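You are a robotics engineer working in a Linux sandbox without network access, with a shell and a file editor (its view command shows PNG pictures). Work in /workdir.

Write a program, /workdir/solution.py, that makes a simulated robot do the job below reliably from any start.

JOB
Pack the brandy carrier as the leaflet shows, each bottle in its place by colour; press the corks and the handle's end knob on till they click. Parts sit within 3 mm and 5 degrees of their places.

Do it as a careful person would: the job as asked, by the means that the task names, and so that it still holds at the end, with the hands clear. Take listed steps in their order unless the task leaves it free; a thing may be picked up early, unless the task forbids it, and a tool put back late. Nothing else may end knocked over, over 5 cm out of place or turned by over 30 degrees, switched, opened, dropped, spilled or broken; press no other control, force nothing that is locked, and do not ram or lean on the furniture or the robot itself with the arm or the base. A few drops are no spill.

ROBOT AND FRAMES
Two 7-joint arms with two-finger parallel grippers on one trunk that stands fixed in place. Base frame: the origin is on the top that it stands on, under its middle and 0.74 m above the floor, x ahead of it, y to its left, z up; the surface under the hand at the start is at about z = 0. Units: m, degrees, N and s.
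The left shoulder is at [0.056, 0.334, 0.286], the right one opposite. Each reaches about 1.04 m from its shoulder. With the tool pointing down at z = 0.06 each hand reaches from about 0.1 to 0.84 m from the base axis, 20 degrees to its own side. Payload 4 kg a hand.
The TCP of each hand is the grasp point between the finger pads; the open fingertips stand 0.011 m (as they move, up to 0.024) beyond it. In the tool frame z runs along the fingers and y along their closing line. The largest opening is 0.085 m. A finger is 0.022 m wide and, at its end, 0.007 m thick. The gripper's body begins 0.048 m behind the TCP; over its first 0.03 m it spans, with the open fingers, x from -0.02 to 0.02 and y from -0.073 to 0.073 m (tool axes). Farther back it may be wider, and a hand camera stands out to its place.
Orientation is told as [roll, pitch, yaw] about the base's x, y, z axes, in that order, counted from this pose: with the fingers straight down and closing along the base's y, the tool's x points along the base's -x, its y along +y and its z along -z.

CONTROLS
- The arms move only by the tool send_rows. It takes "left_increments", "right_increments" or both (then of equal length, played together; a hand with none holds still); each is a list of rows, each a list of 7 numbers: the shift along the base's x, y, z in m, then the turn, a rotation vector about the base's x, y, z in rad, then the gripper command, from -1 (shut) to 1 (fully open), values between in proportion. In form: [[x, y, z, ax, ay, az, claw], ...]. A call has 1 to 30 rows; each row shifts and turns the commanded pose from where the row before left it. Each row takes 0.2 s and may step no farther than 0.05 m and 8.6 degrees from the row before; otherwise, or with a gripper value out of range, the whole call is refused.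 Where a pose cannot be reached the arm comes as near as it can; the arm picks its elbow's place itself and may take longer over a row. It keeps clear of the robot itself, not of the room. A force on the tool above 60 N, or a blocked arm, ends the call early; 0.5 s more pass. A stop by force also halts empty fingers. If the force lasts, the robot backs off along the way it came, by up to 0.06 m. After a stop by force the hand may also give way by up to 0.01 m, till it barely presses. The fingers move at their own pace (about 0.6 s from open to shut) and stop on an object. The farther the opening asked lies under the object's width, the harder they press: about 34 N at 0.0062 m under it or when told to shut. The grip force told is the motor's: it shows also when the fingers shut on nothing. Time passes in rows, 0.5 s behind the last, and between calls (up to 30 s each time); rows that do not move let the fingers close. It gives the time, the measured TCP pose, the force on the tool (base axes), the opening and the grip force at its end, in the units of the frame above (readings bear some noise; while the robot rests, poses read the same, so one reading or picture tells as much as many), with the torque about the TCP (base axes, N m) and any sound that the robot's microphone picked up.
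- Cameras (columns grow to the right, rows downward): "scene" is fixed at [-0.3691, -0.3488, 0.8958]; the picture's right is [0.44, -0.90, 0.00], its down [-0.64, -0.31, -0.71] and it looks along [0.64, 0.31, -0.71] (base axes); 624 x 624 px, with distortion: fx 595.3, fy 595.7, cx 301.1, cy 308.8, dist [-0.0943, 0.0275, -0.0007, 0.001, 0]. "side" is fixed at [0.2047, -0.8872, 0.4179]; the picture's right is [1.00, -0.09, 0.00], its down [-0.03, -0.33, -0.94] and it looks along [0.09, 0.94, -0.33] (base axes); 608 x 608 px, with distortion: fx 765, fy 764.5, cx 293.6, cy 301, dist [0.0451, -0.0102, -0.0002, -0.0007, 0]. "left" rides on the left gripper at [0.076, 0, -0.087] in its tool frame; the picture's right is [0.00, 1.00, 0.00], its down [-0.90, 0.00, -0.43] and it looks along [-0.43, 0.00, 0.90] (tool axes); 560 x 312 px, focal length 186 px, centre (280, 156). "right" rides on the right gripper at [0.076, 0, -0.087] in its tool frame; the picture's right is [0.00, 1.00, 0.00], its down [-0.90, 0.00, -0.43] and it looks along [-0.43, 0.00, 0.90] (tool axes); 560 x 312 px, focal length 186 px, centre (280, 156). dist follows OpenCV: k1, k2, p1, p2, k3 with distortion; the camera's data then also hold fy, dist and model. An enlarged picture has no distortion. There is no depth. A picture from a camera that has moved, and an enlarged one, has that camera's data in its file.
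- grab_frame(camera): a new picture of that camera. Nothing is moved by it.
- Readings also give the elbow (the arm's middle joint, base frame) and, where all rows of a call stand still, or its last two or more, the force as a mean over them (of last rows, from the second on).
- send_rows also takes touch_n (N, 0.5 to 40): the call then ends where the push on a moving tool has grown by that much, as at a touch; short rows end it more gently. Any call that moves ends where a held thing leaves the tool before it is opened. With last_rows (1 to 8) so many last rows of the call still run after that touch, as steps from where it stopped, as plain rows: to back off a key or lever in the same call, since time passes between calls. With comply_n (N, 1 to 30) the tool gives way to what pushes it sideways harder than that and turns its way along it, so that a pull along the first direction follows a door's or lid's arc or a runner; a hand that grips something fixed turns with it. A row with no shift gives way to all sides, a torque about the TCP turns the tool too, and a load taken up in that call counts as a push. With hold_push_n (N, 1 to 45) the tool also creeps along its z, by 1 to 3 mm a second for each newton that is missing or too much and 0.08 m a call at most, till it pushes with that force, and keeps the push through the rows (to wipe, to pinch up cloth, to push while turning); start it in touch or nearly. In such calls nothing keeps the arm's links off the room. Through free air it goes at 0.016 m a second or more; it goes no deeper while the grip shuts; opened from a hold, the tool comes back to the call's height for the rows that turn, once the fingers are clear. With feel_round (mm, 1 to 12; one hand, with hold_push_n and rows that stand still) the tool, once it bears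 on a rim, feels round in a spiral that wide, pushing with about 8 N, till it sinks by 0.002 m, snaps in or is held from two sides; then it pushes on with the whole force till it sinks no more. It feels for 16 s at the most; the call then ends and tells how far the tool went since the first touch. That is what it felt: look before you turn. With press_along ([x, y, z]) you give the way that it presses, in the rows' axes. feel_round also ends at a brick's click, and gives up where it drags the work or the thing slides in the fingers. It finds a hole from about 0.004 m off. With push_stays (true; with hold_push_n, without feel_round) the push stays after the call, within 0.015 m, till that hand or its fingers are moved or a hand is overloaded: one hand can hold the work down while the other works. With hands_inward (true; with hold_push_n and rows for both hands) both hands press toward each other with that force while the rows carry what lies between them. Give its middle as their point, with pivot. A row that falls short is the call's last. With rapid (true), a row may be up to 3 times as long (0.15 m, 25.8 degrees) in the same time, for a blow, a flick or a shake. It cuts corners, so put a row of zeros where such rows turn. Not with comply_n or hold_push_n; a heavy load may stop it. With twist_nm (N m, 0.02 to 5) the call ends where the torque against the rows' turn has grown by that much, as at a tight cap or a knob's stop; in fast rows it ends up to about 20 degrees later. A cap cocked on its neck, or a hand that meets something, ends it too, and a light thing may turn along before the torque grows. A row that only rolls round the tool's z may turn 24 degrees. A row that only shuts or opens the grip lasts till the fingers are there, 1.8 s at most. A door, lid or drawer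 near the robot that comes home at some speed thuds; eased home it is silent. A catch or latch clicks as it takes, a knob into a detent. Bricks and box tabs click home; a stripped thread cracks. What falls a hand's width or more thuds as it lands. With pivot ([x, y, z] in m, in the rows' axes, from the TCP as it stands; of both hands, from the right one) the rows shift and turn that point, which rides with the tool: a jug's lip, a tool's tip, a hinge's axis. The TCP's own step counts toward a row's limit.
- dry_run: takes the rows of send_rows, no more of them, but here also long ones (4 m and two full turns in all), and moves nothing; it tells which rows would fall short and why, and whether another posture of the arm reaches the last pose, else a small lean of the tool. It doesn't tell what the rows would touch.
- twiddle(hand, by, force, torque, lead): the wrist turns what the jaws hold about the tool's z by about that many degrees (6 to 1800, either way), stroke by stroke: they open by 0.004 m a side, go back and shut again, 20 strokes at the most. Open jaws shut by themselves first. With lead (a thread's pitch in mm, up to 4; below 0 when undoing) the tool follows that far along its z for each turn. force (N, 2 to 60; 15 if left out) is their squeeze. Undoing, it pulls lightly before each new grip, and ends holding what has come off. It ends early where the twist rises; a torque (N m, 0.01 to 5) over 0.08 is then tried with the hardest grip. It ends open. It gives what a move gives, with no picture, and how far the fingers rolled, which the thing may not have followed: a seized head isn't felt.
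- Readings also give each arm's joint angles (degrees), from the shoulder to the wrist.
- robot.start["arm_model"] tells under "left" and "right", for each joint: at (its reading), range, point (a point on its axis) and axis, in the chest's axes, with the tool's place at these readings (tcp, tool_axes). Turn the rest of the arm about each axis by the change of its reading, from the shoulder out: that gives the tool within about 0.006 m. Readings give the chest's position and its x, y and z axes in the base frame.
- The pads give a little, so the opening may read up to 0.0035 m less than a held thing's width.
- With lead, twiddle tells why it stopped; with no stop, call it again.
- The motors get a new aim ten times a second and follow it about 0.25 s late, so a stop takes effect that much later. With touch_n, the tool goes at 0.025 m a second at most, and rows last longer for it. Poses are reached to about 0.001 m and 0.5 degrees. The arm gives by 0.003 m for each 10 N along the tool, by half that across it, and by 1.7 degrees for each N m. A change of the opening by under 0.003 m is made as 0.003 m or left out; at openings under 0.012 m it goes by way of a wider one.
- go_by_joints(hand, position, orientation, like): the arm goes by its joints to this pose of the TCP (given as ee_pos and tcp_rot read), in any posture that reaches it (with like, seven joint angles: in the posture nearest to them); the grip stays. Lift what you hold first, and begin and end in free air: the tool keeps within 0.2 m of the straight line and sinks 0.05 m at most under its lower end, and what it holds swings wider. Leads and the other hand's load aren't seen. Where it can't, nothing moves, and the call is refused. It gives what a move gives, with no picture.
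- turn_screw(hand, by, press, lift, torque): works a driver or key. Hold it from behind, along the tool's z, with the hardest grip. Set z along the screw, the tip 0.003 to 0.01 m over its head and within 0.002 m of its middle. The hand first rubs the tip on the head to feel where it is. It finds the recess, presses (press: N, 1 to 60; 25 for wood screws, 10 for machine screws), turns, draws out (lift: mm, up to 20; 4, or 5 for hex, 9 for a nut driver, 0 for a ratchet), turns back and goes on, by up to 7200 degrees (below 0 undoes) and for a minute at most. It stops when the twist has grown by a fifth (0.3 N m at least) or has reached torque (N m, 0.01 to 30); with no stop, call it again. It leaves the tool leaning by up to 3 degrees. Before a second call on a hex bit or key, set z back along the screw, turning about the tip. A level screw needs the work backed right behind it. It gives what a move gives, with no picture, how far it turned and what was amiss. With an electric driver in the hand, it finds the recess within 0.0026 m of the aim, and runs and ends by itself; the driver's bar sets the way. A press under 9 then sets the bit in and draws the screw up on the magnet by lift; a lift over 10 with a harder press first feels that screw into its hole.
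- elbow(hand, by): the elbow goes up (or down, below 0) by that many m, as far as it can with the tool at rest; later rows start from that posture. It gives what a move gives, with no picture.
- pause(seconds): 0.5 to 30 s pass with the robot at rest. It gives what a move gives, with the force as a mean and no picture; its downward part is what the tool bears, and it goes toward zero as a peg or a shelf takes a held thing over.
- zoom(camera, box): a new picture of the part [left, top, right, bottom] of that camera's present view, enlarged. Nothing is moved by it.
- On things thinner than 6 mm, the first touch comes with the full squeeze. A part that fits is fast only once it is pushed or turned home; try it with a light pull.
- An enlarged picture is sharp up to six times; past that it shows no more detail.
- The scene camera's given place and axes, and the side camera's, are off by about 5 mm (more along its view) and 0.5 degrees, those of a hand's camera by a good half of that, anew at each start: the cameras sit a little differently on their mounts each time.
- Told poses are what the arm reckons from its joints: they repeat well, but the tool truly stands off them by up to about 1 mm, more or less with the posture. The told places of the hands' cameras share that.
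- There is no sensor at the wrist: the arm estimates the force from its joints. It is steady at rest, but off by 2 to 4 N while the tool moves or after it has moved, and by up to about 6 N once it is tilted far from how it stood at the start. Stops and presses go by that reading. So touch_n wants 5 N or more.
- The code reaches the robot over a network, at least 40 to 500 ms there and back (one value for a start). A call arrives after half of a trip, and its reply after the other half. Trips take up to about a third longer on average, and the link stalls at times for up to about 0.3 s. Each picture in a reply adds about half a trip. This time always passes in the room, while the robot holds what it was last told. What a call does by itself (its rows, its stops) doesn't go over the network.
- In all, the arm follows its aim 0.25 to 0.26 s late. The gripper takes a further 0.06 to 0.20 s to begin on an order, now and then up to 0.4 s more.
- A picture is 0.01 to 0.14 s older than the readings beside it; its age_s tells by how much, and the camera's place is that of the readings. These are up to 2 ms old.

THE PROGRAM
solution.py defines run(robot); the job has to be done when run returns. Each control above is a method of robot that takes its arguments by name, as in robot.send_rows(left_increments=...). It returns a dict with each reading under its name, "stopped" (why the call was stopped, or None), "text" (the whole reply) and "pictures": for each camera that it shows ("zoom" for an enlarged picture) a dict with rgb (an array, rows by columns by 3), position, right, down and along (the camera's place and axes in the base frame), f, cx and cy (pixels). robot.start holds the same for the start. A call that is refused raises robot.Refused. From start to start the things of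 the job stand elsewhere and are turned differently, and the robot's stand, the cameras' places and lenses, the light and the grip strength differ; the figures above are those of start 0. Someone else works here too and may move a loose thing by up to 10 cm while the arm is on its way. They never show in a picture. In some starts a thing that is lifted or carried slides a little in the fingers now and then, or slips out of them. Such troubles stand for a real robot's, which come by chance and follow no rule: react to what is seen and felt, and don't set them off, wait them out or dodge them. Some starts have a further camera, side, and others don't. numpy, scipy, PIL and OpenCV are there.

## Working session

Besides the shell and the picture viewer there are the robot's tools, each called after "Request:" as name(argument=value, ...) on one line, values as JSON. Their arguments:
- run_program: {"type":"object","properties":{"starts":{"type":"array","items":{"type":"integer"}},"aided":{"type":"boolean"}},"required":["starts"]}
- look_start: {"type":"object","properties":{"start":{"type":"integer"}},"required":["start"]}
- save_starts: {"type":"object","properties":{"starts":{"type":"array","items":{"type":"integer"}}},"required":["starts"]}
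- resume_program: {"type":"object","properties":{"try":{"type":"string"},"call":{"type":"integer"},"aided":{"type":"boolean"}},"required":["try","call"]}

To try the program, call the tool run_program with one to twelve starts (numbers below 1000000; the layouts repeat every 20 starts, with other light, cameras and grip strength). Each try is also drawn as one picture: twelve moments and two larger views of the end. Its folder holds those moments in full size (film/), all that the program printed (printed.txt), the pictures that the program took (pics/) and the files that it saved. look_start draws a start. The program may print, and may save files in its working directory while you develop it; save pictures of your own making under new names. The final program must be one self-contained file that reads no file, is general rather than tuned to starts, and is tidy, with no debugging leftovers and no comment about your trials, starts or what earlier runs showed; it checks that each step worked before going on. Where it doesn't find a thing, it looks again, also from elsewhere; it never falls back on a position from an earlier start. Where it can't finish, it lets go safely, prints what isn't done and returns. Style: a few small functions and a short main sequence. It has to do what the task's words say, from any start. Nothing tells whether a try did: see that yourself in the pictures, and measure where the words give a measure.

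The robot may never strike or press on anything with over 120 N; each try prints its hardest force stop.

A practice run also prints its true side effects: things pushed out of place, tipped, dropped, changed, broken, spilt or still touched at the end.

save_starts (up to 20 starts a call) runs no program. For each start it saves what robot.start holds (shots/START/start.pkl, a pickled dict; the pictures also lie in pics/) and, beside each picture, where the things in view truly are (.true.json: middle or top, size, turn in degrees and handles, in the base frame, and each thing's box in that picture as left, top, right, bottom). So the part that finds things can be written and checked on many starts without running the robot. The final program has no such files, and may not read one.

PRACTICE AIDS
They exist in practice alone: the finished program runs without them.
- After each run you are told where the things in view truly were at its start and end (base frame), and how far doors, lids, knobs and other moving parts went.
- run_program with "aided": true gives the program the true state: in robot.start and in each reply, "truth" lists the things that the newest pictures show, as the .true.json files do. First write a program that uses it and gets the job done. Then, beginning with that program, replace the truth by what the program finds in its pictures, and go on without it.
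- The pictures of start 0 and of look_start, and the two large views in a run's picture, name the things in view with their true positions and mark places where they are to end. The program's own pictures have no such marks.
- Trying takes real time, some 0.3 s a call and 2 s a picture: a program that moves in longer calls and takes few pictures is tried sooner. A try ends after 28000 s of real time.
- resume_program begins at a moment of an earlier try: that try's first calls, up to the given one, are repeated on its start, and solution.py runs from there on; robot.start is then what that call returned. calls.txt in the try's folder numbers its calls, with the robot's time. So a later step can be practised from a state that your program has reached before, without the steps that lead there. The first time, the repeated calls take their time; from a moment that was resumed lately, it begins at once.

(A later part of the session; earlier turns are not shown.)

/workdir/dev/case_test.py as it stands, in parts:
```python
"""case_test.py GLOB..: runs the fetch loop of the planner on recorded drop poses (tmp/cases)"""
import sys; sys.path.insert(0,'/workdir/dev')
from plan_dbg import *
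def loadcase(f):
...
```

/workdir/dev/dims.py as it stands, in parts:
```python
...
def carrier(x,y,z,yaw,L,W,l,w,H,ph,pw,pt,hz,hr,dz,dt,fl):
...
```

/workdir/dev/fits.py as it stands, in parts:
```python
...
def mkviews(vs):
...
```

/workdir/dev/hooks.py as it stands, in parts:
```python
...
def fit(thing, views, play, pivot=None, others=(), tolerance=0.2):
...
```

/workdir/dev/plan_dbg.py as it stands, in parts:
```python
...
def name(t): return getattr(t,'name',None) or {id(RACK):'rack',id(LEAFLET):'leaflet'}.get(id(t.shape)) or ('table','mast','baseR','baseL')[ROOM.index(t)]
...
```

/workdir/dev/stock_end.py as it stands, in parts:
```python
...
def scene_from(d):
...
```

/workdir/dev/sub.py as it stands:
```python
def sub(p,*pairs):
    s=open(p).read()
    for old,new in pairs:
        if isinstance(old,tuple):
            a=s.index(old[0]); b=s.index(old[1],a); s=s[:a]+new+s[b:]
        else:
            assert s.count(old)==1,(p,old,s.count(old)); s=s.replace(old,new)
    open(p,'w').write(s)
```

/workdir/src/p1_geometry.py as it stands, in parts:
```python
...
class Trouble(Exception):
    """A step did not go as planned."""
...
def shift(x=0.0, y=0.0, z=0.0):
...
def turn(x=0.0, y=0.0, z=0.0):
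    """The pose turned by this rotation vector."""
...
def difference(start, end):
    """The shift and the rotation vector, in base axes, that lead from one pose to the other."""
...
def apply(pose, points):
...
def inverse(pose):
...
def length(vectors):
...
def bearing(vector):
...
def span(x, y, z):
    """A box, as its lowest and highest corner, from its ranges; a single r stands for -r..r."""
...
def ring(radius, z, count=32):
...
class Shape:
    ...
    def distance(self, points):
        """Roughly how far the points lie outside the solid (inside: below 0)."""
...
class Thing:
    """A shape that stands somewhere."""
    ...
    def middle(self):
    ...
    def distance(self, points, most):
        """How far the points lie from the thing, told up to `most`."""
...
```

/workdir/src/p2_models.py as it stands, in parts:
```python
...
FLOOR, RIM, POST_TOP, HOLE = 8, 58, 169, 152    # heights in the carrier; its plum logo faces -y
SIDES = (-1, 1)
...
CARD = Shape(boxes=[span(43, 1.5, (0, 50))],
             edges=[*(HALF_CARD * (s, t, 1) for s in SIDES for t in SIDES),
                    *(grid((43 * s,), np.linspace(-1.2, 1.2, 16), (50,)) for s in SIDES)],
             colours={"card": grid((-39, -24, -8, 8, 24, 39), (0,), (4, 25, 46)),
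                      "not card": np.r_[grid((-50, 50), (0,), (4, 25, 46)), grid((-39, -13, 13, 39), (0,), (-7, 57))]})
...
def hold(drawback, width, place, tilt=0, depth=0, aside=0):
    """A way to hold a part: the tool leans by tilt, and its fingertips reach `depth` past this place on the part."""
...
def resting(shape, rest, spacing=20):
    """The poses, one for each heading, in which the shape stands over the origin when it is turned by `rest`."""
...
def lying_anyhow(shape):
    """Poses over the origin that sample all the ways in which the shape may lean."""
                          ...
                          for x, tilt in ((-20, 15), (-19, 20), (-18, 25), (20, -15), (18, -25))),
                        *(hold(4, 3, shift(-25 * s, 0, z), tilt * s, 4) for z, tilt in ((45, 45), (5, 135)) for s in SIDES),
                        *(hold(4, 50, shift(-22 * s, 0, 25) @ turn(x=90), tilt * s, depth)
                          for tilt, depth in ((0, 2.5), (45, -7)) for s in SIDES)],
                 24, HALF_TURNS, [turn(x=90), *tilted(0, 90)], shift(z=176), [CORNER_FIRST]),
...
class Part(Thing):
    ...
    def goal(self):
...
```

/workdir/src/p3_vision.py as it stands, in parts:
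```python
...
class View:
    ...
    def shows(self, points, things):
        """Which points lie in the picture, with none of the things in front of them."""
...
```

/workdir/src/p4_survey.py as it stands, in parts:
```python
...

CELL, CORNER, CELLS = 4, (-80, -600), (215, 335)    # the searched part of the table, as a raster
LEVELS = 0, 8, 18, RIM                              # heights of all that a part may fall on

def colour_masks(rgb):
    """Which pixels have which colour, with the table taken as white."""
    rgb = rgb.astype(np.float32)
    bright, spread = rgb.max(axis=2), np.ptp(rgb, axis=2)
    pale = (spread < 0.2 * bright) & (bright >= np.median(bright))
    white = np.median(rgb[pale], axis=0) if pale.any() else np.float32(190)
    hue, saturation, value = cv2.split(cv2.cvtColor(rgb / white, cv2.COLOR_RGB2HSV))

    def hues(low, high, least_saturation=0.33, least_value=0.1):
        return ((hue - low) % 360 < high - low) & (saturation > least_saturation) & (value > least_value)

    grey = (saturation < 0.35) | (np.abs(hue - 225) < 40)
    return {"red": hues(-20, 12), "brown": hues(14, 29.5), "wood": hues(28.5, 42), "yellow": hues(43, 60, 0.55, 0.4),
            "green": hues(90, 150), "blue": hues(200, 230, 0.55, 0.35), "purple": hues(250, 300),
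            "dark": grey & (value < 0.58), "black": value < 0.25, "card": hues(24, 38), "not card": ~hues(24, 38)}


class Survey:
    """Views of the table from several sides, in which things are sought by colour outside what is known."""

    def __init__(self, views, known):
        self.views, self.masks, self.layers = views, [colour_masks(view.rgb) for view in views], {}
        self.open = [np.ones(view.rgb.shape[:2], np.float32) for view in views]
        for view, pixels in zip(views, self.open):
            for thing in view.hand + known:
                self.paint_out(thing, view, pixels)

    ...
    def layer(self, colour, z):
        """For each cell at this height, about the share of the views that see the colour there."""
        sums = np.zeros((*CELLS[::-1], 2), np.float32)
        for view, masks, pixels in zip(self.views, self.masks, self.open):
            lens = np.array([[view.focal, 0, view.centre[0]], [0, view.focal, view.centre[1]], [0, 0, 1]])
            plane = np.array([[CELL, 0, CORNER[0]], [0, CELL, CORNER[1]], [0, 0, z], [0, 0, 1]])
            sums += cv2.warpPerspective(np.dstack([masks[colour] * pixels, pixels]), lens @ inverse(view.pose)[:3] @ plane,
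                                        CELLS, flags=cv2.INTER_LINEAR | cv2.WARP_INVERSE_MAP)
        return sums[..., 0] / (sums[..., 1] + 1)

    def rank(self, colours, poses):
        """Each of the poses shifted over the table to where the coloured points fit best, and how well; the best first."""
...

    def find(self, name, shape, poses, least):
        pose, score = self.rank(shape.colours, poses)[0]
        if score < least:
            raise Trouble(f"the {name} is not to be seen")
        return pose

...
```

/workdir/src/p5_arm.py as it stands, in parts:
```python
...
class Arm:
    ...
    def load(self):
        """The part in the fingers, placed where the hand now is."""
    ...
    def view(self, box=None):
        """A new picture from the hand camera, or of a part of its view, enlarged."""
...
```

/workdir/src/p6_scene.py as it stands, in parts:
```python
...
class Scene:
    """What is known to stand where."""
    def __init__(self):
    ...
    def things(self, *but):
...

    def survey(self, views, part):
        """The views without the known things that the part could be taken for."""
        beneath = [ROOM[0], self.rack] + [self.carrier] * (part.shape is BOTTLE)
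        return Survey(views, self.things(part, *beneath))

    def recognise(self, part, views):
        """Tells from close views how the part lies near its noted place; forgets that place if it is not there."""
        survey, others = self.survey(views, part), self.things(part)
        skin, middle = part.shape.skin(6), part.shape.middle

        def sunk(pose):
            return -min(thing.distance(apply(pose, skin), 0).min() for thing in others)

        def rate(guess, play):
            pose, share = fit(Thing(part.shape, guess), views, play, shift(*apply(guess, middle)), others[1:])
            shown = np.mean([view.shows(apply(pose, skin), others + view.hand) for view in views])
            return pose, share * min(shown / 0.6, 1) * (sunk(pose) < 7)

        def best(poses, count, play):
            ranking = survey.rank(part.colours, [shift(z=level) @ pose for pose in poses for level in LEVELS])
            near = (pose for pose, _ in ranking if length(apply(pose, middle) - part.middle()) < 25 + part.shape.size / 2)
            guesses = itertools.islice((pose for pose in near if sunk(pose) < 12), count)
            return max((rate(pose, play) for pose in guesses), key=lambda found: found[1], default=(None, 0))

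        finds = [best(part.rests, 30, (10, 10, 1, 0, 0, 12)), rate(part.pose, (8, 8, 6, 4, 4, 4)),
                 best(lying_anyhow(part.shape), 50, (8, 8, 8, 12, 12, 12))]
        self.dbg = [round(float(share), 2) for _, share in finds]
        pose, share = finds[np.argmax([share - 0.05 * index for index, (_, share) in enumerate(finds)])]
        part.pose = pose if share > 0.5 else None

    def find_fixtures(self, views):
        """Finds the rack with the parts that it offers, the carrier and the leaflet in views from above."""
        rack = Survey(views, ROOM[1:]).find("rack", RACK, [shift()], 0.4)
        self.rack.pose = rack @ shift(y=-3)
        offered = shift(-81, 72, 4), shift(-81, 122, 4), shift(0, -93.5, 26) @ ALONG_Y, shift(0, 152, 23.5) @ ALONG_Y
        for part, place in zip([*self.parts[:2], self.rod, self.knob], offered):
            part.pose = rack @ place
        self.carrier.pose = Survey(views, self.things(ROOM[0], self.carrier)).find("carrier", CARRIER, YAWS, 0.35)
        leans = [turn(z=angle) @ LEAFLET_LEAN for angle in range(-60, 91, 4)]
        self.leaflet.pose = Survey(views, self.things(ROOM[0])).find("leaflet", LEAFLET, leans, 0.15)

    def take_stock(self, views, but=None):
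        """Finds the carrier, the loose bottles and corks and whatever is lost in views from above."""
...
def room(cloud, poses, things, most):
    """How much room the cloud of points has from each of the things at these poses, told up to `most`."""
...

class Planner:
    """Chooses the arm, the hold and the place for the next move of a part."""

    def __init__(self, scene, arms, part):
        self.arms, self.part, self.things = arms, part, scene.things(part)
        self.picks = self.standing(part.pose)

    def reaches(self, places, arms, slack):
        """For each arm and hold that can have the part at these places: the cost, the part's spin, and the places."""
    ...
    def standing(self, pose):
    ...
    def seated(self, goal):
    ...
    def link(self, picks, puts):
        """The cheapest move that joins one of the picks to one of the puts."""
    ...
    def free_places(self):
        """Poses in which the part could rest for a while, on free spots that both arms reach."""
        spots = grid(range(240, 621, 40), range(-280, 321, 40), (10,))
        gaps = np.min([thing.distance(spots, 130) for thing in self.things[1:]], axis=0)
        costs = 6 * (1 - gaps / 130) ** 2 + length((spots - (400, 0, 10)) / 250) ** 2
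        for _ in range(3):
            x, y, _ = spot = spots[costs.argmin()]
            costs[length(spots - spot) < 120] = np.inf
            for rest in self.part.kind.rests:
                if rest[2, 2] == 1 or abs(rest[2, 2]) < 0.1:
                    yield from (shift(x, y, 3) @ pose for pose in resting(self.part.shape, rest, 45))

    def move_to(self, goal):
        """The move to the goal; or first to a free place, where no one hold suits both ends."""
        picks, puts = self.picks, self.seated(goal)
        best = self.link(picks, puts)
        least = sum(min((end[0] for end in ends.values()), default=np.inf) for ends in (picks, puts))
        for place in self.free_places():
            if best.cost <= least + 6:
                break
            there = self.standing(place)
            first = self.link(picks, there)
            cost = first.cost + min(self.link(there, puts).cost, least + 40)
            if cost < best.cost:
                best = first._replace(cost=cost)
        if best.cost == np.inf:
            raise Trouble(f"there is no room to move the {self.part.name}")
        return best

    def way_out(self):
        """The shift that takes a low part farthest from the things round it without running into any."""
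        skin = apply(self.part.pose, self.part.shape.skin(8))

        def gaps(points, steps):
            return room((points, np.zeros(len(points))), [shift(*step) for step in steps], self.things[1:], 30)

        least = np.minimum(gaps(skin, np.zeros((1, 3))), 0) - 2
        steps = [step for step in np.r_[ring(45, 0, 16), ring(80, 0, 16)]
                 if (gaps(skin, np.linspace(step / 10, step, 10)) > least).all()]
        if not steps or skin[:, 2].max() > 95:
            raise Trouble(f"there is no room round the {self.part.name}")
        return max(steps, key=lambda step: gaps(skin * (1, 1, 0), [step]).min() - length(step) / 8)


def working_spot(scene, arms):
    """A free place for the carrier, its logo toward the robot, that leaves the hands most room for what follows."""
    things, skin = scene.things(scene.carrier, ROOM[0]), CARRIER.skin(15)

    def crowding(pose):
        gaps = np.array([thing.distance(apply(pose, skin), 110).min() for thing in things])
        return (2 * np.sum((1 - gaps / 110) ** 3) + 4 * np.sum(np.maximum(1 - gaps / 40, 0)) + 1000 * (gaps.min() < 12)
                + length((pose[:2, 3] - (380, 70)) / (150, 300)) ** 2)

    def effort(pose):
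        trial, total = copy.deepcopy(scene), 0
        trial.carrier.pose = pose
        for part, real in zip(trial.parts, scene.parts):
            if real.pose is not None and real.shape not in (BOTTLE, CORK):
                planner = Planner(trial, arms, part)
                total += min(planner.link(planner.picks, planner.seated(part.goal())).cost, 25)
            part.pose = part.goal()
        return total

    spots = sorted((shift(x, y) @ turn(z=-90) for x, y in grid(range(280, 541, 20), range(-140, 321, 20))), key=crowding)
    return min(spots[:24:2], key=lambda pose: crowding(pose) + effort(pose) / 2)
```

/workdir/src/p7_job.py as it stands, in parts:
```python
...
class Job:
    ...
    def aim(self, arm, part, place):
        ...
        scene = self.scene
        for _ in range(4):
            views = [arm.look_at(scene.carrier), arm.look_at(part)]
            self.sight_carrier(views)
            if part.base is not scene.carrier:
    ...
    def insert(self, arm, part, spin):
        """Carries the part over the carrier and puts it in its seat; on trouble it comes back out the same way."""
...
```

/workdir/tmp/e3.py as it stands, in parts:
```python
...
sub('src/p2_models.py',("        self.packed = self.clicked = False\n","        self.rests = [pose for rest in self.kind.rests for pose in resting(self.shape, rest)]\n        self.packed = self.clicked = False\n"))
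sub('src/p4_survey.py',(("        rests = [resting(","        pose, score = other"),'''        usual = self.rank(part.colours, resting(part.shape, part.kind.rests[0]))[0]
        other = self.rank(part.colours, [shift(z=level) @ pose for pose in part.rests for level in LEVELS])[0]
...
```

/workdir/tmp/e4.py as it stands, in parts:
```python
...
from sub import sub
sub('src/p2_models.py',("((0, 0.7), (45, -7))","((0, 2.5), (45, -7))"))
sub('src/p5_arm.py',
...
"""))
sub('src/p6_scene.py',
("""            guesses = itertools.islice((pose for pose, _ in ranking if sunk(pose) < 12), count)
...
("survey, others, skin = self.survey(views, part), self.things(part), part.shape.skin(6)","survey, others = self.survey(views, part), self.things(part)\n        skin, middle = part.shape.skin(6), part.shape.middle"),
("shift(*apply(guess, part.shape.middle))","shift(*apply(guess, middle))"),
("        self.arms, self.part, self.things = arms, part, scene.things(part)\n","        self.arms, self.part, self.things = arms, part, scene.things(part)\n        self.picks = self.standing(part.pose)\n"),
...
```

```bash
cd /workdir && cat > tmp/e5.py <<'E'
import sys; sys.path.insert(0,'/workdir/dev')
from sub import sub
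sub('src/p2_models.py',("hold(4, 3, shift(-25 * s, 0, z), tilt * s, 4)","hold(4, 3, shift(-19 * s, 0, z), tilt * s, 4)"))
sub('src/p6_scene.py',
(("        def sunk(pose)","        self.dbg"),'''        def gap(pose):
            """How far the part would float above all else; below 0, how deep it would be sunk in something."""
            return min(thing.distance(apply(pose, skin), 12).min() for thing in others)

        def rate(guess, play):
            pose, share = fit(Thing(part.shape, guess), views, play, shift(*apply(guess, middle)), others[1:])
            shown = np.mean([view.shows(apply(pose, skin), others + view.hand) for view in views])
            return pose, share * min(shown / 0.6, 1) * (abs(gap(pose)) < 7)

        def best(poses, count, play):
            ranking = survey.rank(part.colours, [shift(z=level) @ pose for pose in poses for level in LEVELS])
            near = (pose for pose, _ in ranking if length(apply(pose, middle) - part.middle()) < 25 + part.shape.size / 2)
            guesses = itertools.islice((pose for pose in near if -12 < gap(pose) < 5), count)
            return max((rate(pose, play) for pose in guesses), key=lambda found: found[1], default=(None, 0))

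        finds = [best(part.rests, 40, (10, 10, 1, 0, 0, 12)), rate(part.pose, (8, 8, 6, 4, 4, 4)),
                 best(lying_anyhow(part.shape), 50, (8, 8, 8, 12, 12, 12))]
'''),
(("    def move_to(","\n\ndef working_spot"),'''    def move_to(self, goal):
        """The move to the goal; or the first of several by way of free places, where no one hold suits both ends."""
        picks, puts = self.picks, self.seated(goal)
        best = self.link(picks, puts)
        if best.cost >= 6 + sum(min((end[0] for end in ends.values()), default=np.inf) for ends in (picks, puts)):
            stops = [self.standing(place) for place in self.free_places()]
            onward, between = least_costs(stops, [puts])[:, 0], least_costs(stops, stops)
            for _ in range(2):
                onward = np.minimum(onward, (between + onward).min(axis=1))
            for index in np.argsort(least_costs([picks], stops)[0] + onward)[:6]:
                first = self.link(picks, stops[index])
                if first.cost + onward[index] < best.cost:
                    best = first._replace(cost=first.cost + onward[index])
        if best.cost == np.inf:
            raise Trouble(f"there is no room to move the {self.part.name}")
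        return best

    def way_out(self):
        """The shift that takes a low part from where no hold suits it into the open, without running into anything."""
        part, skin = self.part, apply(self.part.pose, self.part.shape.skin(8))
        rest = shift(*part.middle()[:2]) @ min(part.rests, key=lambda rest: length(difference(rest, part.pose)[3:]))

        def gaps(points, steps):
            return room((points, np.zeros(len(points))), [shift(*step) for step in steps], self.things[1:], 40)

        least = np.minimum(gaps(skin, [(0, 0, 0)]), 0) - 2
        steps = [step for reach in (40, 80, 130) for step in ring(reach, 0, 24)[1:]
                 if (gaps(skin, np.linspace(step / 12, step, 12)) > least).all()]
        if not steps or skin[:, 2].max() > 95:
            raise Trouble(f"there is no room round the {part.name}")
        steps.sort(key=lambda step: length(step) / 8 - gaps(skin * (1, 1, 0), [step]).min())
        return next((step for step in steps if self.standing(shift(*step) @ rest)), steps[0])
'''),
('''class Planner:''','''def least_costs(starts, ends):
    """From each of the starts to each of the ends, the cost of the best hold that suits both."""
    return np.array([[min((picks[key][0] + puts[key][0] for key in picks if key in puts), default=np.inf)
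                      for puts in ends] for picks in starts])


class Planner:'''))
E
python3 tmp/e5.py; export OMP_NUM_THREADS=1 OPENBLAS_NUM_THREADS=1; (nohup sh -c 'for k in cork bottle; do python3 dev/rec_test.py $k; done' > tmp/rec_all.txt 2>&1 &) ; timeout 570 python3 dev/case_test.py card | grep -v "w3 t-*15 c[0-9] OK 0s"
```

```text
card_200_11 [ 320. -103.   20.] z0.00 y1.00 | l:w50 t45 c20 => [240. 120.  43.] z0.00 y-0.00 l:w3 t-45 c10 OK 4s
card_201_11 [363.  53.  42.] z0.00 y0.00 | drag[ 69. -40.]c0 l:w50 t0 c24 => [520.  40.   2.] z0.00 y1.00 l:w50 t45 c19 => [520.  40.  43.] z0.00 y-0.00 r:w3 t45 c10 => [600. -80.  25.] z1.00 y0.00 r:w3 t15 c3 OK 7s
card_202_13 [ 420. -204.   16.] z-0.52 y0.85 | drag[-10. -39.]c0 FAIL there is no room to move the left card 3s
card_202_15 [413. -84.  11.] z-0.36 y0.93 | drag[28. 28.]c0 r:w50 t0 c45 => [240. 160.   2.] z0.00 y1.00 r:w50 t0 c29 => [240. 160.   2.] z0.00 y1.00 r:w50 t45 c25 => [440.   0.  43.] z0.00 y-0.00 r:w50 t-45 c15 => [240. 160.  43.] z0.00 y-0.00 l:w3 t-45 c9 => [600.   0.  25.] z1.00 y0.00 FAIL loops 14s
card_203_11 [455.  47.  10.] z-0.00 y0.98 | r:w50 t-33 c27 => [ 600. -160.   43.] z0.00 y0.00 l:w3 t-45 c11 => [600.  80.  25.] z1.00 y0.00 l:w3 t-15 c4 OK 3s
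card_205_11 [ 368. -202.   20.] z-0.01 y1.00 | l:w50 t45 c23 => [240.   0.  43.] z0.00 y-0.00 r:w3 t-45 c11 => [240.   0.  25.] z1.00 y0.00 l:w3 t-15 c5 OK 4s
card_205_13 [ 370. -198.   24.] z0.04 y1.00 | l:w50 t-44 c20 => [240.   0.  43.] z0.00 y0.00 r:w3 t-45 c11 => [ 600. -200.   25.] z1.00 y0.00 r:w3 t15 c5 OK 4s
card_206_11 [ 322. -202.   20.] z0.00 y1.00 | r:w50 t0 c28 => [240. -40.   2.] z0.00 y1.00 r:w50 t-45 c23 => [400.  80.  43.] z0.00 y0.00 l:w3 t-45 c12 OK 5s
card_209_11 [ 538. -169.    2.] z0.00 y1.00 | r:w50 t0 c26 => [ 520. -120.    2.] z0.00 y1.00 r:w50 t-45 c23 => [240.   0.  43.] z0.00 y0.00 l:w3 t-45 c14 => [ 520. -120.   25.] z1.00 y0.00 l:w3 t15 c3 OK 7s
card_209_13 [ 427. -242.   15.] z-0.47 y0.88 | drag[20. 35.]c0 r:w50 t0 c37 => [ 520. -120.    2.] z0.00 y1.00 r:w50 t-45 c22 => [240.   0.  43.] z0.00 y0.00 l:w3 t-45 c13 OK 7s
card_211_13 [394. -20.   1.] z0.00 y1.00 | drag[ -0. -40.]c0 r:w50 t0 c29 => [ 600. -240.    2.] z0.00 y1.00 r:w50 t-45 c18 => [480.  40.  43.] z0.00 y0.00 l:w3 t-45 c9 => [ 600. -120.   25.] z1.00 y0.00 r:w3 t15 c3 OK 6s
card_213_15 [ 432. -200.    2.] z0.00 y1.00 | drag[126.  34.]c0 r:w50 t0 c25 => [ 560. -120.    2.] z0.00 y1.00 r:w50 t45 c21 => [360. 240.  43.] z0.00 y-0.00 l:w3 t-45 c10 OK 5s
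card_214_11 [410.  26.   1.] z0.00 y1.00 | l:w50 t0 c24 => [ 240. -280.    2.] z0.00 y1.00 r:w50 t-45 c17 => [440.  40.  43.] z0.00 y0.00 l:w3 t-45 c9 => [600.   0.  25.] z1.00 y0.00 r:w3 t15 c3 OK 6s
card_217_11 [364. -85.   2.] z0.00 y1.00 | drag[ 20. -35.]c0 r:w50 t0 c24 => [ 600. -200.    2.] z0.00 y1.00 r:w50 t-45 c20 => [ 600. -200.   43.] z0.00 y0.00 l:w3 t45 c11 => [ 400. -120.   25.] z1.00 y0.00 l:w3 t15 c4 OK 6s
card_218_13 [476. -82.   1.] z0.00 y1.00 | drag[-69. -40.]c0 l:w50 t45 c22 => [360. -80.  43.] z0.00 y-0.00 r:w3 t-45 c10 => [600.   0.  25.] z1.00 y0.00 r:w3 t15 c4 OK 6s
```

```bash
cd /workdir && cat > tmp/v4.py <<'E'
import sys; sys.path.insert(0,'/workdir/dev')
from case_test import *
j,part=loadcase('/workdir/tmp/cases/card_202_13.pkl'); print(j.scene.carrier.pose[:3,3]); sc=j.scene
pl=Planner(sc,j.arms,part); m=part.middle()+pl.way_out(); part.pose=shift(m[0],m[1])@resting(CARD,turn(z=bearing(part.pose[:,0]))@turn(x=90))[0]
pl=Planner(sc,j.arms,part); print({(k[0].side,k[1]):round(v[0],1) for k,v in pl.picks.items()})
puts=pl.seated(part.goal()); print({(k[0].side,k[1]):round(v[0],1) for k,v in puts.items()})
for p in pl.free_places():
    s=pl.standing(p); print(apply(p,CARD.middle).round(),round(bearing(p[:,0])),round(bearing(p[:,1])),{k[0].side[0]+str(k[1]):round(v[0]) for k,v in s.items()}, pl.link(pl.picks,s).cost) if 10>apply(p,CARD.middle)[2] or apply(p,CARD.middle)[2]>40 else 0
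E
OMP_NUM_THREADS=1 python3 tmp/v4.py
```

```text
[340.1   39.65  -0.05]
{('left', 9): np.float64(10.2)}
{('left', 0): np.float64(3.2), ('right', 0): np.float64(2.8), ('left', 1): np.float64(3.4), ('right', 1): np.float64(3.0), ('left', 2): np.float64(5.4), ('right', 2): np.float64(5.0), ('left', 3): np.float64(2.3), ('right', 3): np.float64(2.4), ('left', 4): np.float64(4.3), ('right', 4): np.float64(4.6), ('right', 5): np.float64(9.2), ('right', 6): np.float64(8.2)}
[600.   0.   5.] 0 90 {} inf
[600.   0.   5.] 45 135 {'l9': 3} 13.656418169900068
[600.   0.   5.] 90 180 {'l9': 3, 'r9': 3, 'r11': 4} 13.51622431481072
[600.   0.   5.] 135 -135 {'l9': 4, 'r9': 3} 13.814927620401303
[600.   0.   5.] 180 -90 {} inf
[600.   0.   5.] -135 -45 {'l12': 8} inf
[600.   0.   5.] -90 0 {'r12': 5} inf
[600.   0.   5.] -45 45 {} inf
[600.   0.  46.] 0 90 {'r12': 3} inf
[600.   0.  46.] 45 135 {'l7': 3, 'l8': 3} inf
[600.   0.  46.] 90 180 {'r7': 3, 'r8': 4} inf
[600.   0.  46.] 135 -135 {'l11': 3} inf
[600.   0.  46.] 180 -90 {'r11': 4} inf
[600.   0.  46.] -135 -45 {'l5': 3, 'l6': 3} inf
[600.   0.  46.] -90 0 {'r5': 4, 'r6': 3} inf
[600.   0.  46.] -45 45 {'l12': 3} inf
[440.   0.   5.] 0 90 {'l10': 4, 'r10': 4} inf
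[440.   0.   5.] 45 135 {} inf
[440.   0.   5.] 90 180 {} inf
[440.   0.   5.] 135 -135 {'l9': 2, 'r9': 3} 12.561744332685151
[440.   0.   5.] 180 -90 {'l9': 2, 'r9': 2} 12.57061760568144
[440.   0.   5.] -135 -45 {} inf
[440.   0.   5.] -90 0 {} inf
[440.   0.   5.] -45 45 {'r10': 3} inf
[440.   0.  46.] 0 90 {'l11': 6, 'r12': 5} inf
[440.   0.  46.] 45 135 {'r12': 2} inf
[440.   0.  46.] 90 180 {'l5': 6, 'r7': 5, 'r8': 6} inf
[440.   0.  46.] 135 -135 {'r7': 2, 'r8': 3} inf
[440.   0.  46.] 180 -90 {'r11': 6, 'l12': 6} inf
[440.   0.  46.] -135 -45 {'r11': 3} inf
[440.   0.  46.] -90 0 {'r5': 6, 'r6': 5, 'l8': 6} inf
[440.   0.  46.] -45 45 {'r5': 3, 'r6': 2} inf
[240. 160.   5.] 0 90 {'r9': 4, 'r10': 6, 'r11': 4} inf
[240. 160.   5.] 45 135 {'r9': 5} inf
[240. 160.   5.] 90 180 {'r9': 6} inf
[240. 160.   5.] 135 -135 {'r10': 4} inf
[240. 160.   5.] 180 -90 {'r10': 4, 'r12': 6} inf
[240. 160.   5.] -135 -45 {} inf
[240. 160.   5.] -90 0 {'r10': 4} inf
[240. 160.   5.] -45 45 {'r9': 5} inf
[240. 160.  46.] 0 90 {'r7': 3, 'r8': 4, 'l12': 2} inf
[240. 160.  46.] 45 135 {} inf
[240. 160.  46.] 90 180 {'l7': 2, 'r11': 4} inf
[240. 160.  46.] 135 -135 {} inf
[240. 160.  46.] 180 -90 {'r5': 4, 'r6': 3} inf
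[240. 160.  46.] -135 -45 {} inf
[240. 160.  46.] -90 0 {'l6': 2, 'r12': 3} inf
[240. 160.  46.] -45 45 {} inf
```

```bash
cd /workdir && cat > tmp/e6.py <<'E'
import sys; sys.path.insert(0,'/workdir/dev')
from sub import sub
sub('src/p2_models.py',("turn(x=90), tilt * s, depth)\n                          for tilt, depth in ((0, 2.5), (45, -7)) for s in SIDES)]","turn(x=90 * t), tilt * s, depth)\n                          for tilt, depth in ((0, 2.5), (45, -7)) for s in SIDES for t in SIDES)]"))
sub('src/p6_scene.py',("        for _ in range(3):\n            x, y, _ = spot","        for _ in range(4):\n            x, y, _ = spot"),
("(between + onward).min(axis=1)","(between + onward).min(axis=1) + 6"))
E
python3 tmp/e6.py; export OMP_NUM_THREADS=1 OPENBLAS_NUM_THREADS=1; timeout 570 python3 dev/case_test.py card | grep -v "w3 t-*15 c[0-9] OK 0s"; cat tmp/rec_all.txt | cut -c1-130
```

```text
card_200_11 [ 320. -103.   20.] z0.00 y1.00 | l:w50 t45 c20 => [240. 120.  43.] z0.00 y-0.00 l:w3 t-45 c10 OK 5s
card_201_11 [363.  53.  42.] z0.00 y0.00 | drag[ 69. -40.]c0 r:w50 t0 c34 => [ 600. -200.    2.] z0.00 y1.00 r:w50 t-45 c25 => [ 600. -200.   43.] z0.00 y0.00 l:w3 t45 c10 => [520.  40.  25.] z1.00 y0.00 r:w3 t15 c3 OK 9s
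card_202_13 [ 420. -204.   16.] z-0.52 y0.85 | drag[-10. -39.]c0 r:w50 t0 c36 => [240.   0.   2.] z0.00 y1.00 l:w50 t45 c23 => [240.   0.  43.] z0.00 y0.00 r:w3 t-45 c10 OK 10s
card_202_15 [413. -84.  11.] z-0.36 y0.93 | drag[28. 28.]c0 l:w50 t0 c37 => [240.   0.   2.] z0.00 y1.00 l:w50 t45 c28 => [240.   0.  43.] z0.00 y0.00 r:w3 t-45 c9 => [440.   0.  25.] z1.00 y0.00 r:w3 t-15 c3 OK 15s
card_203_11 [455.  47.  10.] z-0.00 y0.98 | r:w50 t33 c25 => [600.  80.  43.] z0.00 y0.00 r:w3 t-45 c12 OK 4s
card_205_11 [ 368. -202.   20.] z-0.01 y1.00 | l:w50 t-45 c29 => [400. -80.  43.] z0.00 y0.00 r:w3 t45 c11 => [240.   0.  25.] z1.00 y0.00 l:w3 t-15 c5 OK 6s
card_205_13 [ 370. -198.   24.] z0.04 y1.00 | l:w50 t44 c25 => [240.   0.  43.] z0.00 y0.00 r:w3 t-45 c11 => [ 600. -200.   25.] z1.00 y0.00 r:w3 t15 c5 OK 6s
card_206_11 [ 322. -202.   20.] z0.00 y1.00 | l:w50 t0 c31 => [240. -40.   2.] z0.00 y1.00 r:w50 t-45 c20 => [520.   0.  43.] z0.00 y0.00 l:w3 t-45 c11 OK 8s
card_209_11 [ 538. -169.    2.] z0.00 y1.00 | r:w50 t0 c32 => [ 520. -120.    2.] z0.00 y1.00 r:w50 t-45 c23 => [240.   0.  43.] z0.00 y0.00 l:w3 t-45 c14 => [ 520. -120.   25.] z1.00 y0.00 l:w3 t15 c3 OK 12s
card_209_13 [ 427. -242.   15.] z-0.47 y0.88 | drag[20. 35.]c0 r:w50 t0 c43 => [ 520. -120.    2.] z0.00 y1.00 r:w50 t-45 c22 => [240.   0.  43.] z0.00 y0.00 l:w3 t-45 c13 OK 12s
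card_211_13 [394. -20.   1.] z0.00 y1.00 | drag[ -0. -40.]c0 r:w50 t0 c38 => [ 600. -240.    2.] z0.00 y1.00 l:w50 t45 c21 => [480.  40.  43.] z0.00 y-0.00 r:w3 t45 c9 => [ 600. -240.   25.] z1.00 y0.00 r:w3 t15 c3 OK 10s
card_213_15 [ 432. -200.    2.] z0.00 y1.00 | drag[126.  34.]c0 r:w50 t0 c30 => [ 560. -120.    2.] z0.00 y1.00 r:w50 t-45 c21 => [360. 240.  43.] z0.00 y0.00 l:w3 t-45 c10 OK 8s
card_214_11 [410.  26.   1.] z0.00 y1.00 | r:w50 t0 c27 => [ 600. -160.    2.] z0.00 y1.00 r:w50 t45 c18 => [ 240. -280.   43.] z0.00 y-0.00 r:w3 t-45 c9 OK 6s
card_217_11 [364. -85.   2.] z0.00 y1.00 | drag[ 20. -35.]c0 r:w50 t0 c36 => [ 600. -200.    2.] z0.00 y1.00 r:w50 t-45 c26 => [ 600. -200.   43.] z0.00 y0.00 l:w3 t45 c11 => [ 400. -120.   25.] z1.00 y0.00 l:w3 t15 c4 OK 11s
card_217_13 [ 420. -244.   44.] z1.00 y0.00 | l:w3 t15 c4 OK 1s
card_218_13 [476. -82.   1.] z0.00 y1.00 | drag[-69. -40.]c0 l:w50 t-45 c28 => [360. -80.  43.] z0.00 y0.00 r:w3 t-45 c10 => [600.   0.  25.] z1.00 y0.00 r:w3 t15 c4 OK 9s
200:87 [270.  69.  11.] t65 y-11 | [270.  71.  10.] t64 b-78 x-78 err 2.0 [0.75, 0.44, 0.76] 28s
200:89 [381. 111.  12.] t90 y-156 | [381. 111.  13.] t90 b114 x114 err 0.6 [0.77, 0.33, 0.77] 28s
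200:91 [ 413. -328.   13.] t180 y-155 | [ 412. -328.   14.] t180 b-0 x180 err 1.6 [0.77, 0.0, 0.73] 21s
200:93 [405.  33.  13.] t180 y-111 | [405.  34.  14.] t180 b-0 x180 err 1.6 [0.7, 0.46, 0.71] 27s
200:95 [ 413. -328.   13.] t180 y-155 | None [0.38, 0.0, 0.48] 21s
200:97 [ 413. -328.   13.] t180 y-155 | None [0.37, 0.0, 0.43] 21s
202:89 [492. -57.  13.] t93 y-165 | [491. -59.  12.] t90 b104 x104 err 2.1 [0.57, 0.25, 0.57] 29s
202:91 [613. -71.  13.] t180 y-80 | [612. -71.  14.] t180 b-1 x179 err 1.3 [0.73, 0.0, 0.62] 30s
202:93 [613. -71.  13.] t180 y-80 | [612. -71.  14.] t180 b0 x-180 err 1.0 [0.68, 0.35, 0.66] 30s
```

```bash
cd /workdir && pkill -f "for k in"; pkill -f rec_test; cat > tmp/e7.py <<'E'
import sys; sys.path.insert(0,'/workdir/dev')
from sub import sub
sub('src/p4_survey.py',
(("CELL, CORNER, CELLS","\n\n\ndef colour_masks"),'''TABLE = span((-80, 780), (-600, 740), 0)    # where things are sought,
CELL, BORDER = 4, 65                        # on a raster of such cells, with so many more all round
LEVELS = 0, 8, 18, RIM                      # heights of all that a part may fall on'''),
(("    def __init__(self, views, known)","        self.open ="),'''    def __init__(self, views, known, area=TABLE):
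        self.views, self.masks, self.layers = views, [colour_masks(view.rgb) for view in views], {}
        self.corner, self.cells = area[0, :2], (np.ptp(area, axis=0)[:2] // CELL).astype(int)
'''),
(("        sums = np.zeros","    def find(self"),'''        (x, y), sums = self.corner - CELL * BORDER, 0
        plane = np.array([[CELL, 0, x], [0, CELL, y], [0, 0, z], [0, 0, 1]])
        for view, masks, pixels in zip(self.views, self.masks, self.open):
            lens = np.array([[view.focal, 0, view.centre[0]], [0, view.focal, view.centre[1]], [0, 0, 1]])
            sums += cv2.warpPerspective(np.dstack([masks[colour] * pixels, pixels]), lens @ inverse(view.pose)[:3] @ plane,
                                        self.cells + 2 * BORDER, flags=cv2.INTER_LINEAR | cv2.WARP_INVERSE_MAP)
        return sums[..., 0] / (sums[..., 1] + 1)

    def rank(self, colours, poses):
        """Each of the poses shifted over the area to where the coloured points fit best, and how well; the best first."""
        finds = []
        for pose in poses:
            total = []
            for colour, points in colours.items():
                for x, y, z in np.round(apply(pose, points) / CELL).astype(int).tolist():
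                    if (colour, z) not in self.layers:
                        self.layers[colour, z] = self.layer(colour, z * CELL)
                    total.append(self.layers[colour, z][BORDER + y:, BORDER + x:][:self.cells[1], :self.cells[0]])
            _, score, _, cell = cv2.minMaxLoc(cv2.GaussianBlur(sum(total) / len(total), (0, 0), 0.7))
            finds.append((shift(*self.corner + CELL * np.array(cell)) @ pose, score))
        return sorted(finds, key=lambda found: -found[1])

'''))
sub('src/p6_scene.py',
("(between + onward).min(axis=1) + 6","(between + onward).min(axis=1) + 12"),
("    def survey(self, views, part):","    def survey(self, views, part, area=TABLE):"),
("Survey(views, self.things(part, *beneath))","Survey(views, self.things(part, *beneath), area)"),
(("        survey, others = self.survey","        def gap("),'''        reach, others, skin = part.shape.size / 2 + 25, self.things(part), part.shape.skin(6)
        survey = self.survey(views, part, part.middle() + span(reach, reach, 0))

'''),
("shift(*apply(guess, middle))","shift(*apply(guess, part.shape.middle))"),
(("        def best(poses","    def find_fixtures"),'''        def likely(poses):
            ranking = survey.rank(part.colours, [shift(z=level) @ pose for pose in poses for level in LEVELS])
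            yield from itertools.islice((pose for pose, _ in ranking if -12 < gap(pose) < 5), 40)

        found, least = None, 0.5
        for guesses, play in ((likely(part.rests), (10, 10, 1, 0, 0, 12)), ([part.pose], (8, 8, 6, 4, 4, 4)),
                              (likely(lying_anyhow(part.shape)), (8, 8, 8, 12, 12, 12))):
            pose, share = max((rate(guess, play) for guess in guesses), key=lambda rated: rated[1], default=(None, 0))
            self.dbg = round(float(share), 2), round(float(least), 2)
            if share > least:
                found, least = pose, share + 0.04
            if least > 0.86:
                break
        part.pose = found

'''))
E
python3 tmp/e7.py; export OMP_NUM_THREADS=1 OPENBLAS_NUM_THREADS=1; (timeout 570 python3 dev/rec_test.py card 200 202 203 206 209 218 > tmp/a.txt 2>&1 &  timeout 570 python3 dev/stock_test.py 014_start115 014_start116 014_start105 014_start119 012_start32 012_start36 012_start35 > tmp/b.txt 2>&1; wait); cat tmp/a.txt tmp/b.txt
```

```text
200:11 [ 320. -102.   20.] t90 y0 | [ 320. -103.   20.] t90 b90 x-180 err 0.7 (0.93, 0.5) 12s
200:13 [320. -72.  43.] t0 y0 | [320. -72.  43.] t0 b0 x0 err 0.6 (0.85, 0.5) 14s
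202:13 [ 421. -204.   14.] t121 y0 | [ 420. -204.   16.] t121 b-90 x0 err 1.9 (0.72, 0.5) 31s
202:15 [414. -83.  11.] t112 y0 | [413. -84.  11.] t111 b90 x180 err 1.0 (0.82, 0.55) 32s
203:11 [454.  48.  10.] t90 y155 | [455.  47.  10.] t90 b65 x155 err 1.5 (0.87, 0.5) 31s
203:13 [419. -25.  29.] t0 y0 | [418. -26.  29.] t1 b96 x0 err 1.0 (0.86, 0.8) 14s
206:11 [ 322. -202.   20.] t90 y0 | [ 322. -202.   20.] t90 b90 x-180 err 0.5 (0.85, 0.5) 12s
206:13 [ 319. -175.   29.] t0 y0 | [ 319. -175.   31.] t0 b0 x1 err 1.6 (0.58, 0.81) 27s
209:11 [ 538. -168.    2.] t90 y-179 | [ 538. -169.    2.] t90 b91 x-179 err 0.5 (0.91, 0.5) 16s
209:13 [ 427. -243.   13.] t118 y0 | [ 427. -242.   15.] t118 b90 x-180 err 1.8 (0.75, 0.5) 29s
218:11 [ 418. -275.   29.] t0 y0 | [ 418. -275.   29.] t0 b-96 x-0 err 0.8 (0.88, 0.81) 11s
218:13 [476. -79.   2.] t90 y0 | [476. -80.   1.] t90 b90 x180 err 1.6 (0.94, 0.5) 14s
014_start115 1 3 3 4 38z20(t90) 1 1 3 5 2 0 2 3 1 4 3(t90) 16s cork tilts [65]
014_start116 1 1 1 2 3 2 3 1 3 1 1 2 1 4 4 1(t90) 15s cork tilts [65]
014_start105 2 3 3 1 3 1 1 0 4 2 1 3 2 2 1 3(t90) 15s cork tilts []
014_start119 1 3 3 1 2 1 2 3 1 1 1 4 1 3 1 3(t90) 16s cork tilts []
012_start32 3 3 3 4 30z38(t90) 1 3 4 1 1 4 2 1 2 6z12(t90) 3(t90) 17s cork tilts [65]
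012_start36 1 3 3 2 3 2 3 4 3 2 1 3 3 2 120z70(t90) 3(t90) 16s cork tilts [65]
012_start35 0 1 1 2 4 1 3 1 5 2 1 0 2 1 2(t64) 1(t90) 16s cork tilts [65]
```

```bash
cd /workdir && cat > tmp/v5.py <<'E'
import sys; sys.path.insert(0,'/workdir/dev')
from stock_end import *
fl=Survey.find_loose
def f(self,part):
    u=self.rank(part.colours,resting(part.shape,part.kind.rests[0]))[0]
    o=self.rank(part.colours,[shift(z=l)@p for p in part.rests for l in LEVELS])[0]
    m=lambda p:','.join(f'{x:.0f}' for x in apply(p,part.shape.middle))
    print(f"   {part.name[:3]}{part.name[-4:]} u{u[1]:.2f} {m(u[0])}"+(f" o{o[1]:.2f} {m(o[0])} t{np.degrees(np.arccos(o[0][2,2])):.0f}" if o[1]>u[1]*1.02 else ''),end=';')
    return fl(self,part)
Survey.find_loose=f
for run in sys.argv[1:]:
    fs=sorted(glob.glob(f'/workdir/runs/{run}/survey*.pkl')); last=run.startswith('015')
    d=pickle.load(open(fs[-1 if last else 0],'rb')); sc=scene_from(d) if last else Scene(); print(run); sc.take_stock(mkviews(d['views'])); print()
E
export OMP_NUM_THREADS=1 OPENBLAS_NUM_THREADS=1; (python3 tmp/v5.py 014_start115 012_start32 012_start36 014_start105 > tmp/a.txt 2>&1 & python3 tmp/v5.py 015_start203 015_start206 015_start211 015_start218 015_start205 > tmp/b.txt 2>&1; wait); cat tmp/a.txt tmp/b.txt
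```

```text
014_start115
   redttle u0.74 384,348,59;   blattle u0.58 416,204,59 o0.62 400,-152,20 t90;   bluttle u0.54 184,336,59;   purttle u0.50 396,420,59;   yelttle u0.60 272,380,59;   grettle u0.50 128,176,59;   redcork u0.73 404,-4,12 o0.83 408,4,20 t90;   blacork u0.73 372,-260,12 o0.82 376,-256,20 t90;   blucork u0.72 540,-200,12 o0.82 540,-204,20 t90;   purcork u0.71 600,-124,12 o0.81 596,-132,20 t90;   yelcork u0.70 304,212,12 o0.79 308,216,20 t90;   grecork u0.40 188,-240,12 o0.54 184,-236,10 t64;
012_start32
   redttle u0.66 416,384,59;   blattle u0.54 516,60,59 o0.59 440,-148,38 t90;   bluttle u0.44 404,196,59;   purttle u0.54 508,300,59;   yelttle u0.63 272,300,59;   grettle u0.51 304,184,59;   redcork u0.66 624,-256,12 o0.77 628,-252,20 t90;   blacork u0.54 256,84,12 o0.68 168,-24,12 t90;   blucork u0.54 108,-236,12 o0.68 168,-24,12 t90;   purcork u0.53 168,-28,12 o0.68 168,-24,12 t90;   yelcork u0.52 208,48,12 o0.63 208,56,12 t90;   grecork u0.26 352,-204,12 o0.42 352,-200,12 t90;
012_start36
   redttle u0.66 420,276,59;   blattle u0.52 472,204,59;   bluttle u0.41 316,232,59;   purttle u0.47 472,380,59;   yelttle u0.57 344,392,59;   grettle u0.46 380,112,59;   redcork u0.63 172,-160,12 o0.75 176,-156,20 t90;   blacork u0.62 640,-156,12 o0.75 204,24,20 t90;   blucork u0.62 200,20,12 o0.75 204,24,20 t90;   purcork u0.54 176,-32,12 o0.70 176,-32,12 t90;   yelcork u0.50 232,-336,12 o0.64 584,248,70 t90;   grecork u0.44 368,-268,12 o0.64 584,248,70 t90;
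014_start105
   redttle u0.72 392,216,59;   blattle u0.54 424,148,59;   bluttle u0.54 256,216,59;   purttle u0.48 352,328,59;   yelttle u0.58 240,388,59;   grettle u0.59 100,72,59;   redcork u0.72 76,-148,12 o0.82 420,56,20 t90;   blacork u0.69 328,-312,12 o0.82 420,56,20 t90;   blucork u0.67 416,48,12 o0.82 420,56,20 t90;   purcork u0.67 336,72,12 o0.82 340,76,20 t90;   yelcork u0.65 344,-32,12 o0.80 348,-28,20 t90;   grecork u0.63 80,-36,12 o0.72 84,-28,30 t90;
015_start203
   redttle u0.43 464,408,59 o0.76 484,412,20 t90;   blattle u0.30 460,92,59 o0.54 492,108,20 t90;   bluttle u0.42 396,280,59 o0.55 400,296,28 t90;   purttle u0.52 364,444,59;   yelttle u0.42 164,264,59 o0.56 144,312,20 t90;   grettle u0.32 304,308,59 o0.52 316,296,28 t90;   han rod u0.67 516,-160,9;   lefcard u0.72 448,24,2 o0.75 444,24,10 t90;   rigcard u0.48 104,-600,2 o0.62 420,-24,43 t0;   redcork u0.66 408,-208,12 o0.82 412,-204,20 t90;   blacork u0.64 300,-216,12 o0.79 348,-136,20 t90;   blucork u0.64 344,-140,12 o0.79 348,-136,20 t90;   purcork u0.62 404,204,12 o0.78 408,212,12 t90;   yelcork u0.56 144,40,12 o0.72 144,44,12 t90;   grecork u0.53 120,-152,12 o0.64 128,-144,30 t90;   endknob u0.43 472,-4,11 o0.47 472,0,19 t90;
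015_start206
   redttle u0.59 468,80,59 o0.76 464,84,20 t90;   blattle u0.25 676,-228,59 o0.50 708,-224,20 t90;   bluttle u0.50 396,152,59;   purttle u0.32 232,324,59 o0.49 224,344,20 t90;   yelttle u0.58 244,156,59 o0.71 240,156,20 t90;   grettle u0.49 356,76,59;   han rod u0.61 552,-324,9;   lefcard u0.66 316,-208,2 o0.75 320,-200,20 t90;   rigcard u0.42 448,-64,2 o0.45 448,-68,43 t90;   redcork u0.71 124,-188,12 o0.78 128,-184,20 t90;   blacork u0.66 288,72,12 o0.77 292,80,20 t90;   blucork u0.65 308,-316,12 o0.74 312,-308,20 t90;   purcork u0.58 56,-64,12 o0.66 48,-60,12 t90;   yelcork u0.56 92,124,12 o0.66 104,124,30 t90;   grecork u0.09 336,-164,12 o0.22 344,-172,70 t90;   endknob u0.06 288,-184,11 o0.09 356,-168,29 t180;
015_start211
   redttle u0.72 384,232,59;   blattle u0.60 428,260,59;   bluttle u0.31 320,188,59 o0.41 336,188,38 t90;   purttle u0.50 468,340,59;   yelttle u0.48 304,464,59 o0.67 292,484,20 t90;   grettle u0.40 340,256,59 o0.54 340,272,28 t90;   han rod u0.55 348,-100,9;   lefcard u0.61 396,-20,2;   rigcard u0.46 428,-184,2 o0.60 424,-176,33 t0;   redcork u0.65 536,-20,12 o0.79 472,220,12 t90;   blacork u0.63 452,-20,12 o0.79 472,220,12 t90;   blucork u0.63 332,-272,12 o0.79 472,220,12 t90;   purcork u0.62 468,212,12 o0.79 472,220,12 t90;   yelcork u0.60 152,-216,12 o0.70 204,88,12 t90;   grecork u0.59 208,88,12 o0.70 204,88,12 t90;   endknob u0.48 480,136,11 o0.55 480,132,19 t90;
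015_start218
   redttle u0.56 364,68,59 o0.79 380,72,20 t90;   blattle u0.35 360,20,59 o0.39 492,-24,38 t90;   bluttle u0.50 252,216,59;   purttle u0.42 436,136,59 o0.51 452,132,28 t90;   yelttle u0.55 448,188,59 o0.70 460,180,28 t90;   grettle u0.54 164,4,59;   han rod u0.56 444,-340,9 o0.62 444,-336,17 t92;   lefcard u0.55 476,-84,2 o0.59 472,-76,25 t0;   rigcard u0.48 472,-88,2 o0.58 416,-276,43 t0;   redcork u0.64 592,-128,12 o0.80 596,-120,20 t90;   blacork u0.63 168,-208,12 o0.75 264,-32,20 t90;   blucork u0.59 280,-372,12 o0.75 264,-32,20 t90;   purcork u0.55 260,-36,12 o0.75 264,-32,20 t90;   yelcork u0.54 444,-88,12 o0.67 120,-228,20 t90;   grecork u0.53 116,-232,12 o0.67 120,-228,20 t90;   endknob u0.59 508,-100,11;
015_start205
   han rod u0.51 468,-308,9 o0.54 464,-300,17 t92;   lefcard u0.64 364,-208,2 o0.80 368,-200,20 t90;   rigcard u0.46 368,104,2 o0.48 368,104,25 t0;   redcork u0.55 420,-328,12 o0.71 432,68,12 t90;   blacork u0.54 428,60,12 o0.71 432,68,12 t90;   blucork u0.43 120,-220,12 o0.56 124,-212,18 t64;   purcork u0.20 120,-164,12 o0.33 132,-148,30 t90;   yelcork u0.15 492,-376,12 o0.30 500,-380,10 t64;   grecork u0.13 352,-20,12 o0.23 344,-24,10 t64;   endknob u0.15 116,-168,11;
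```

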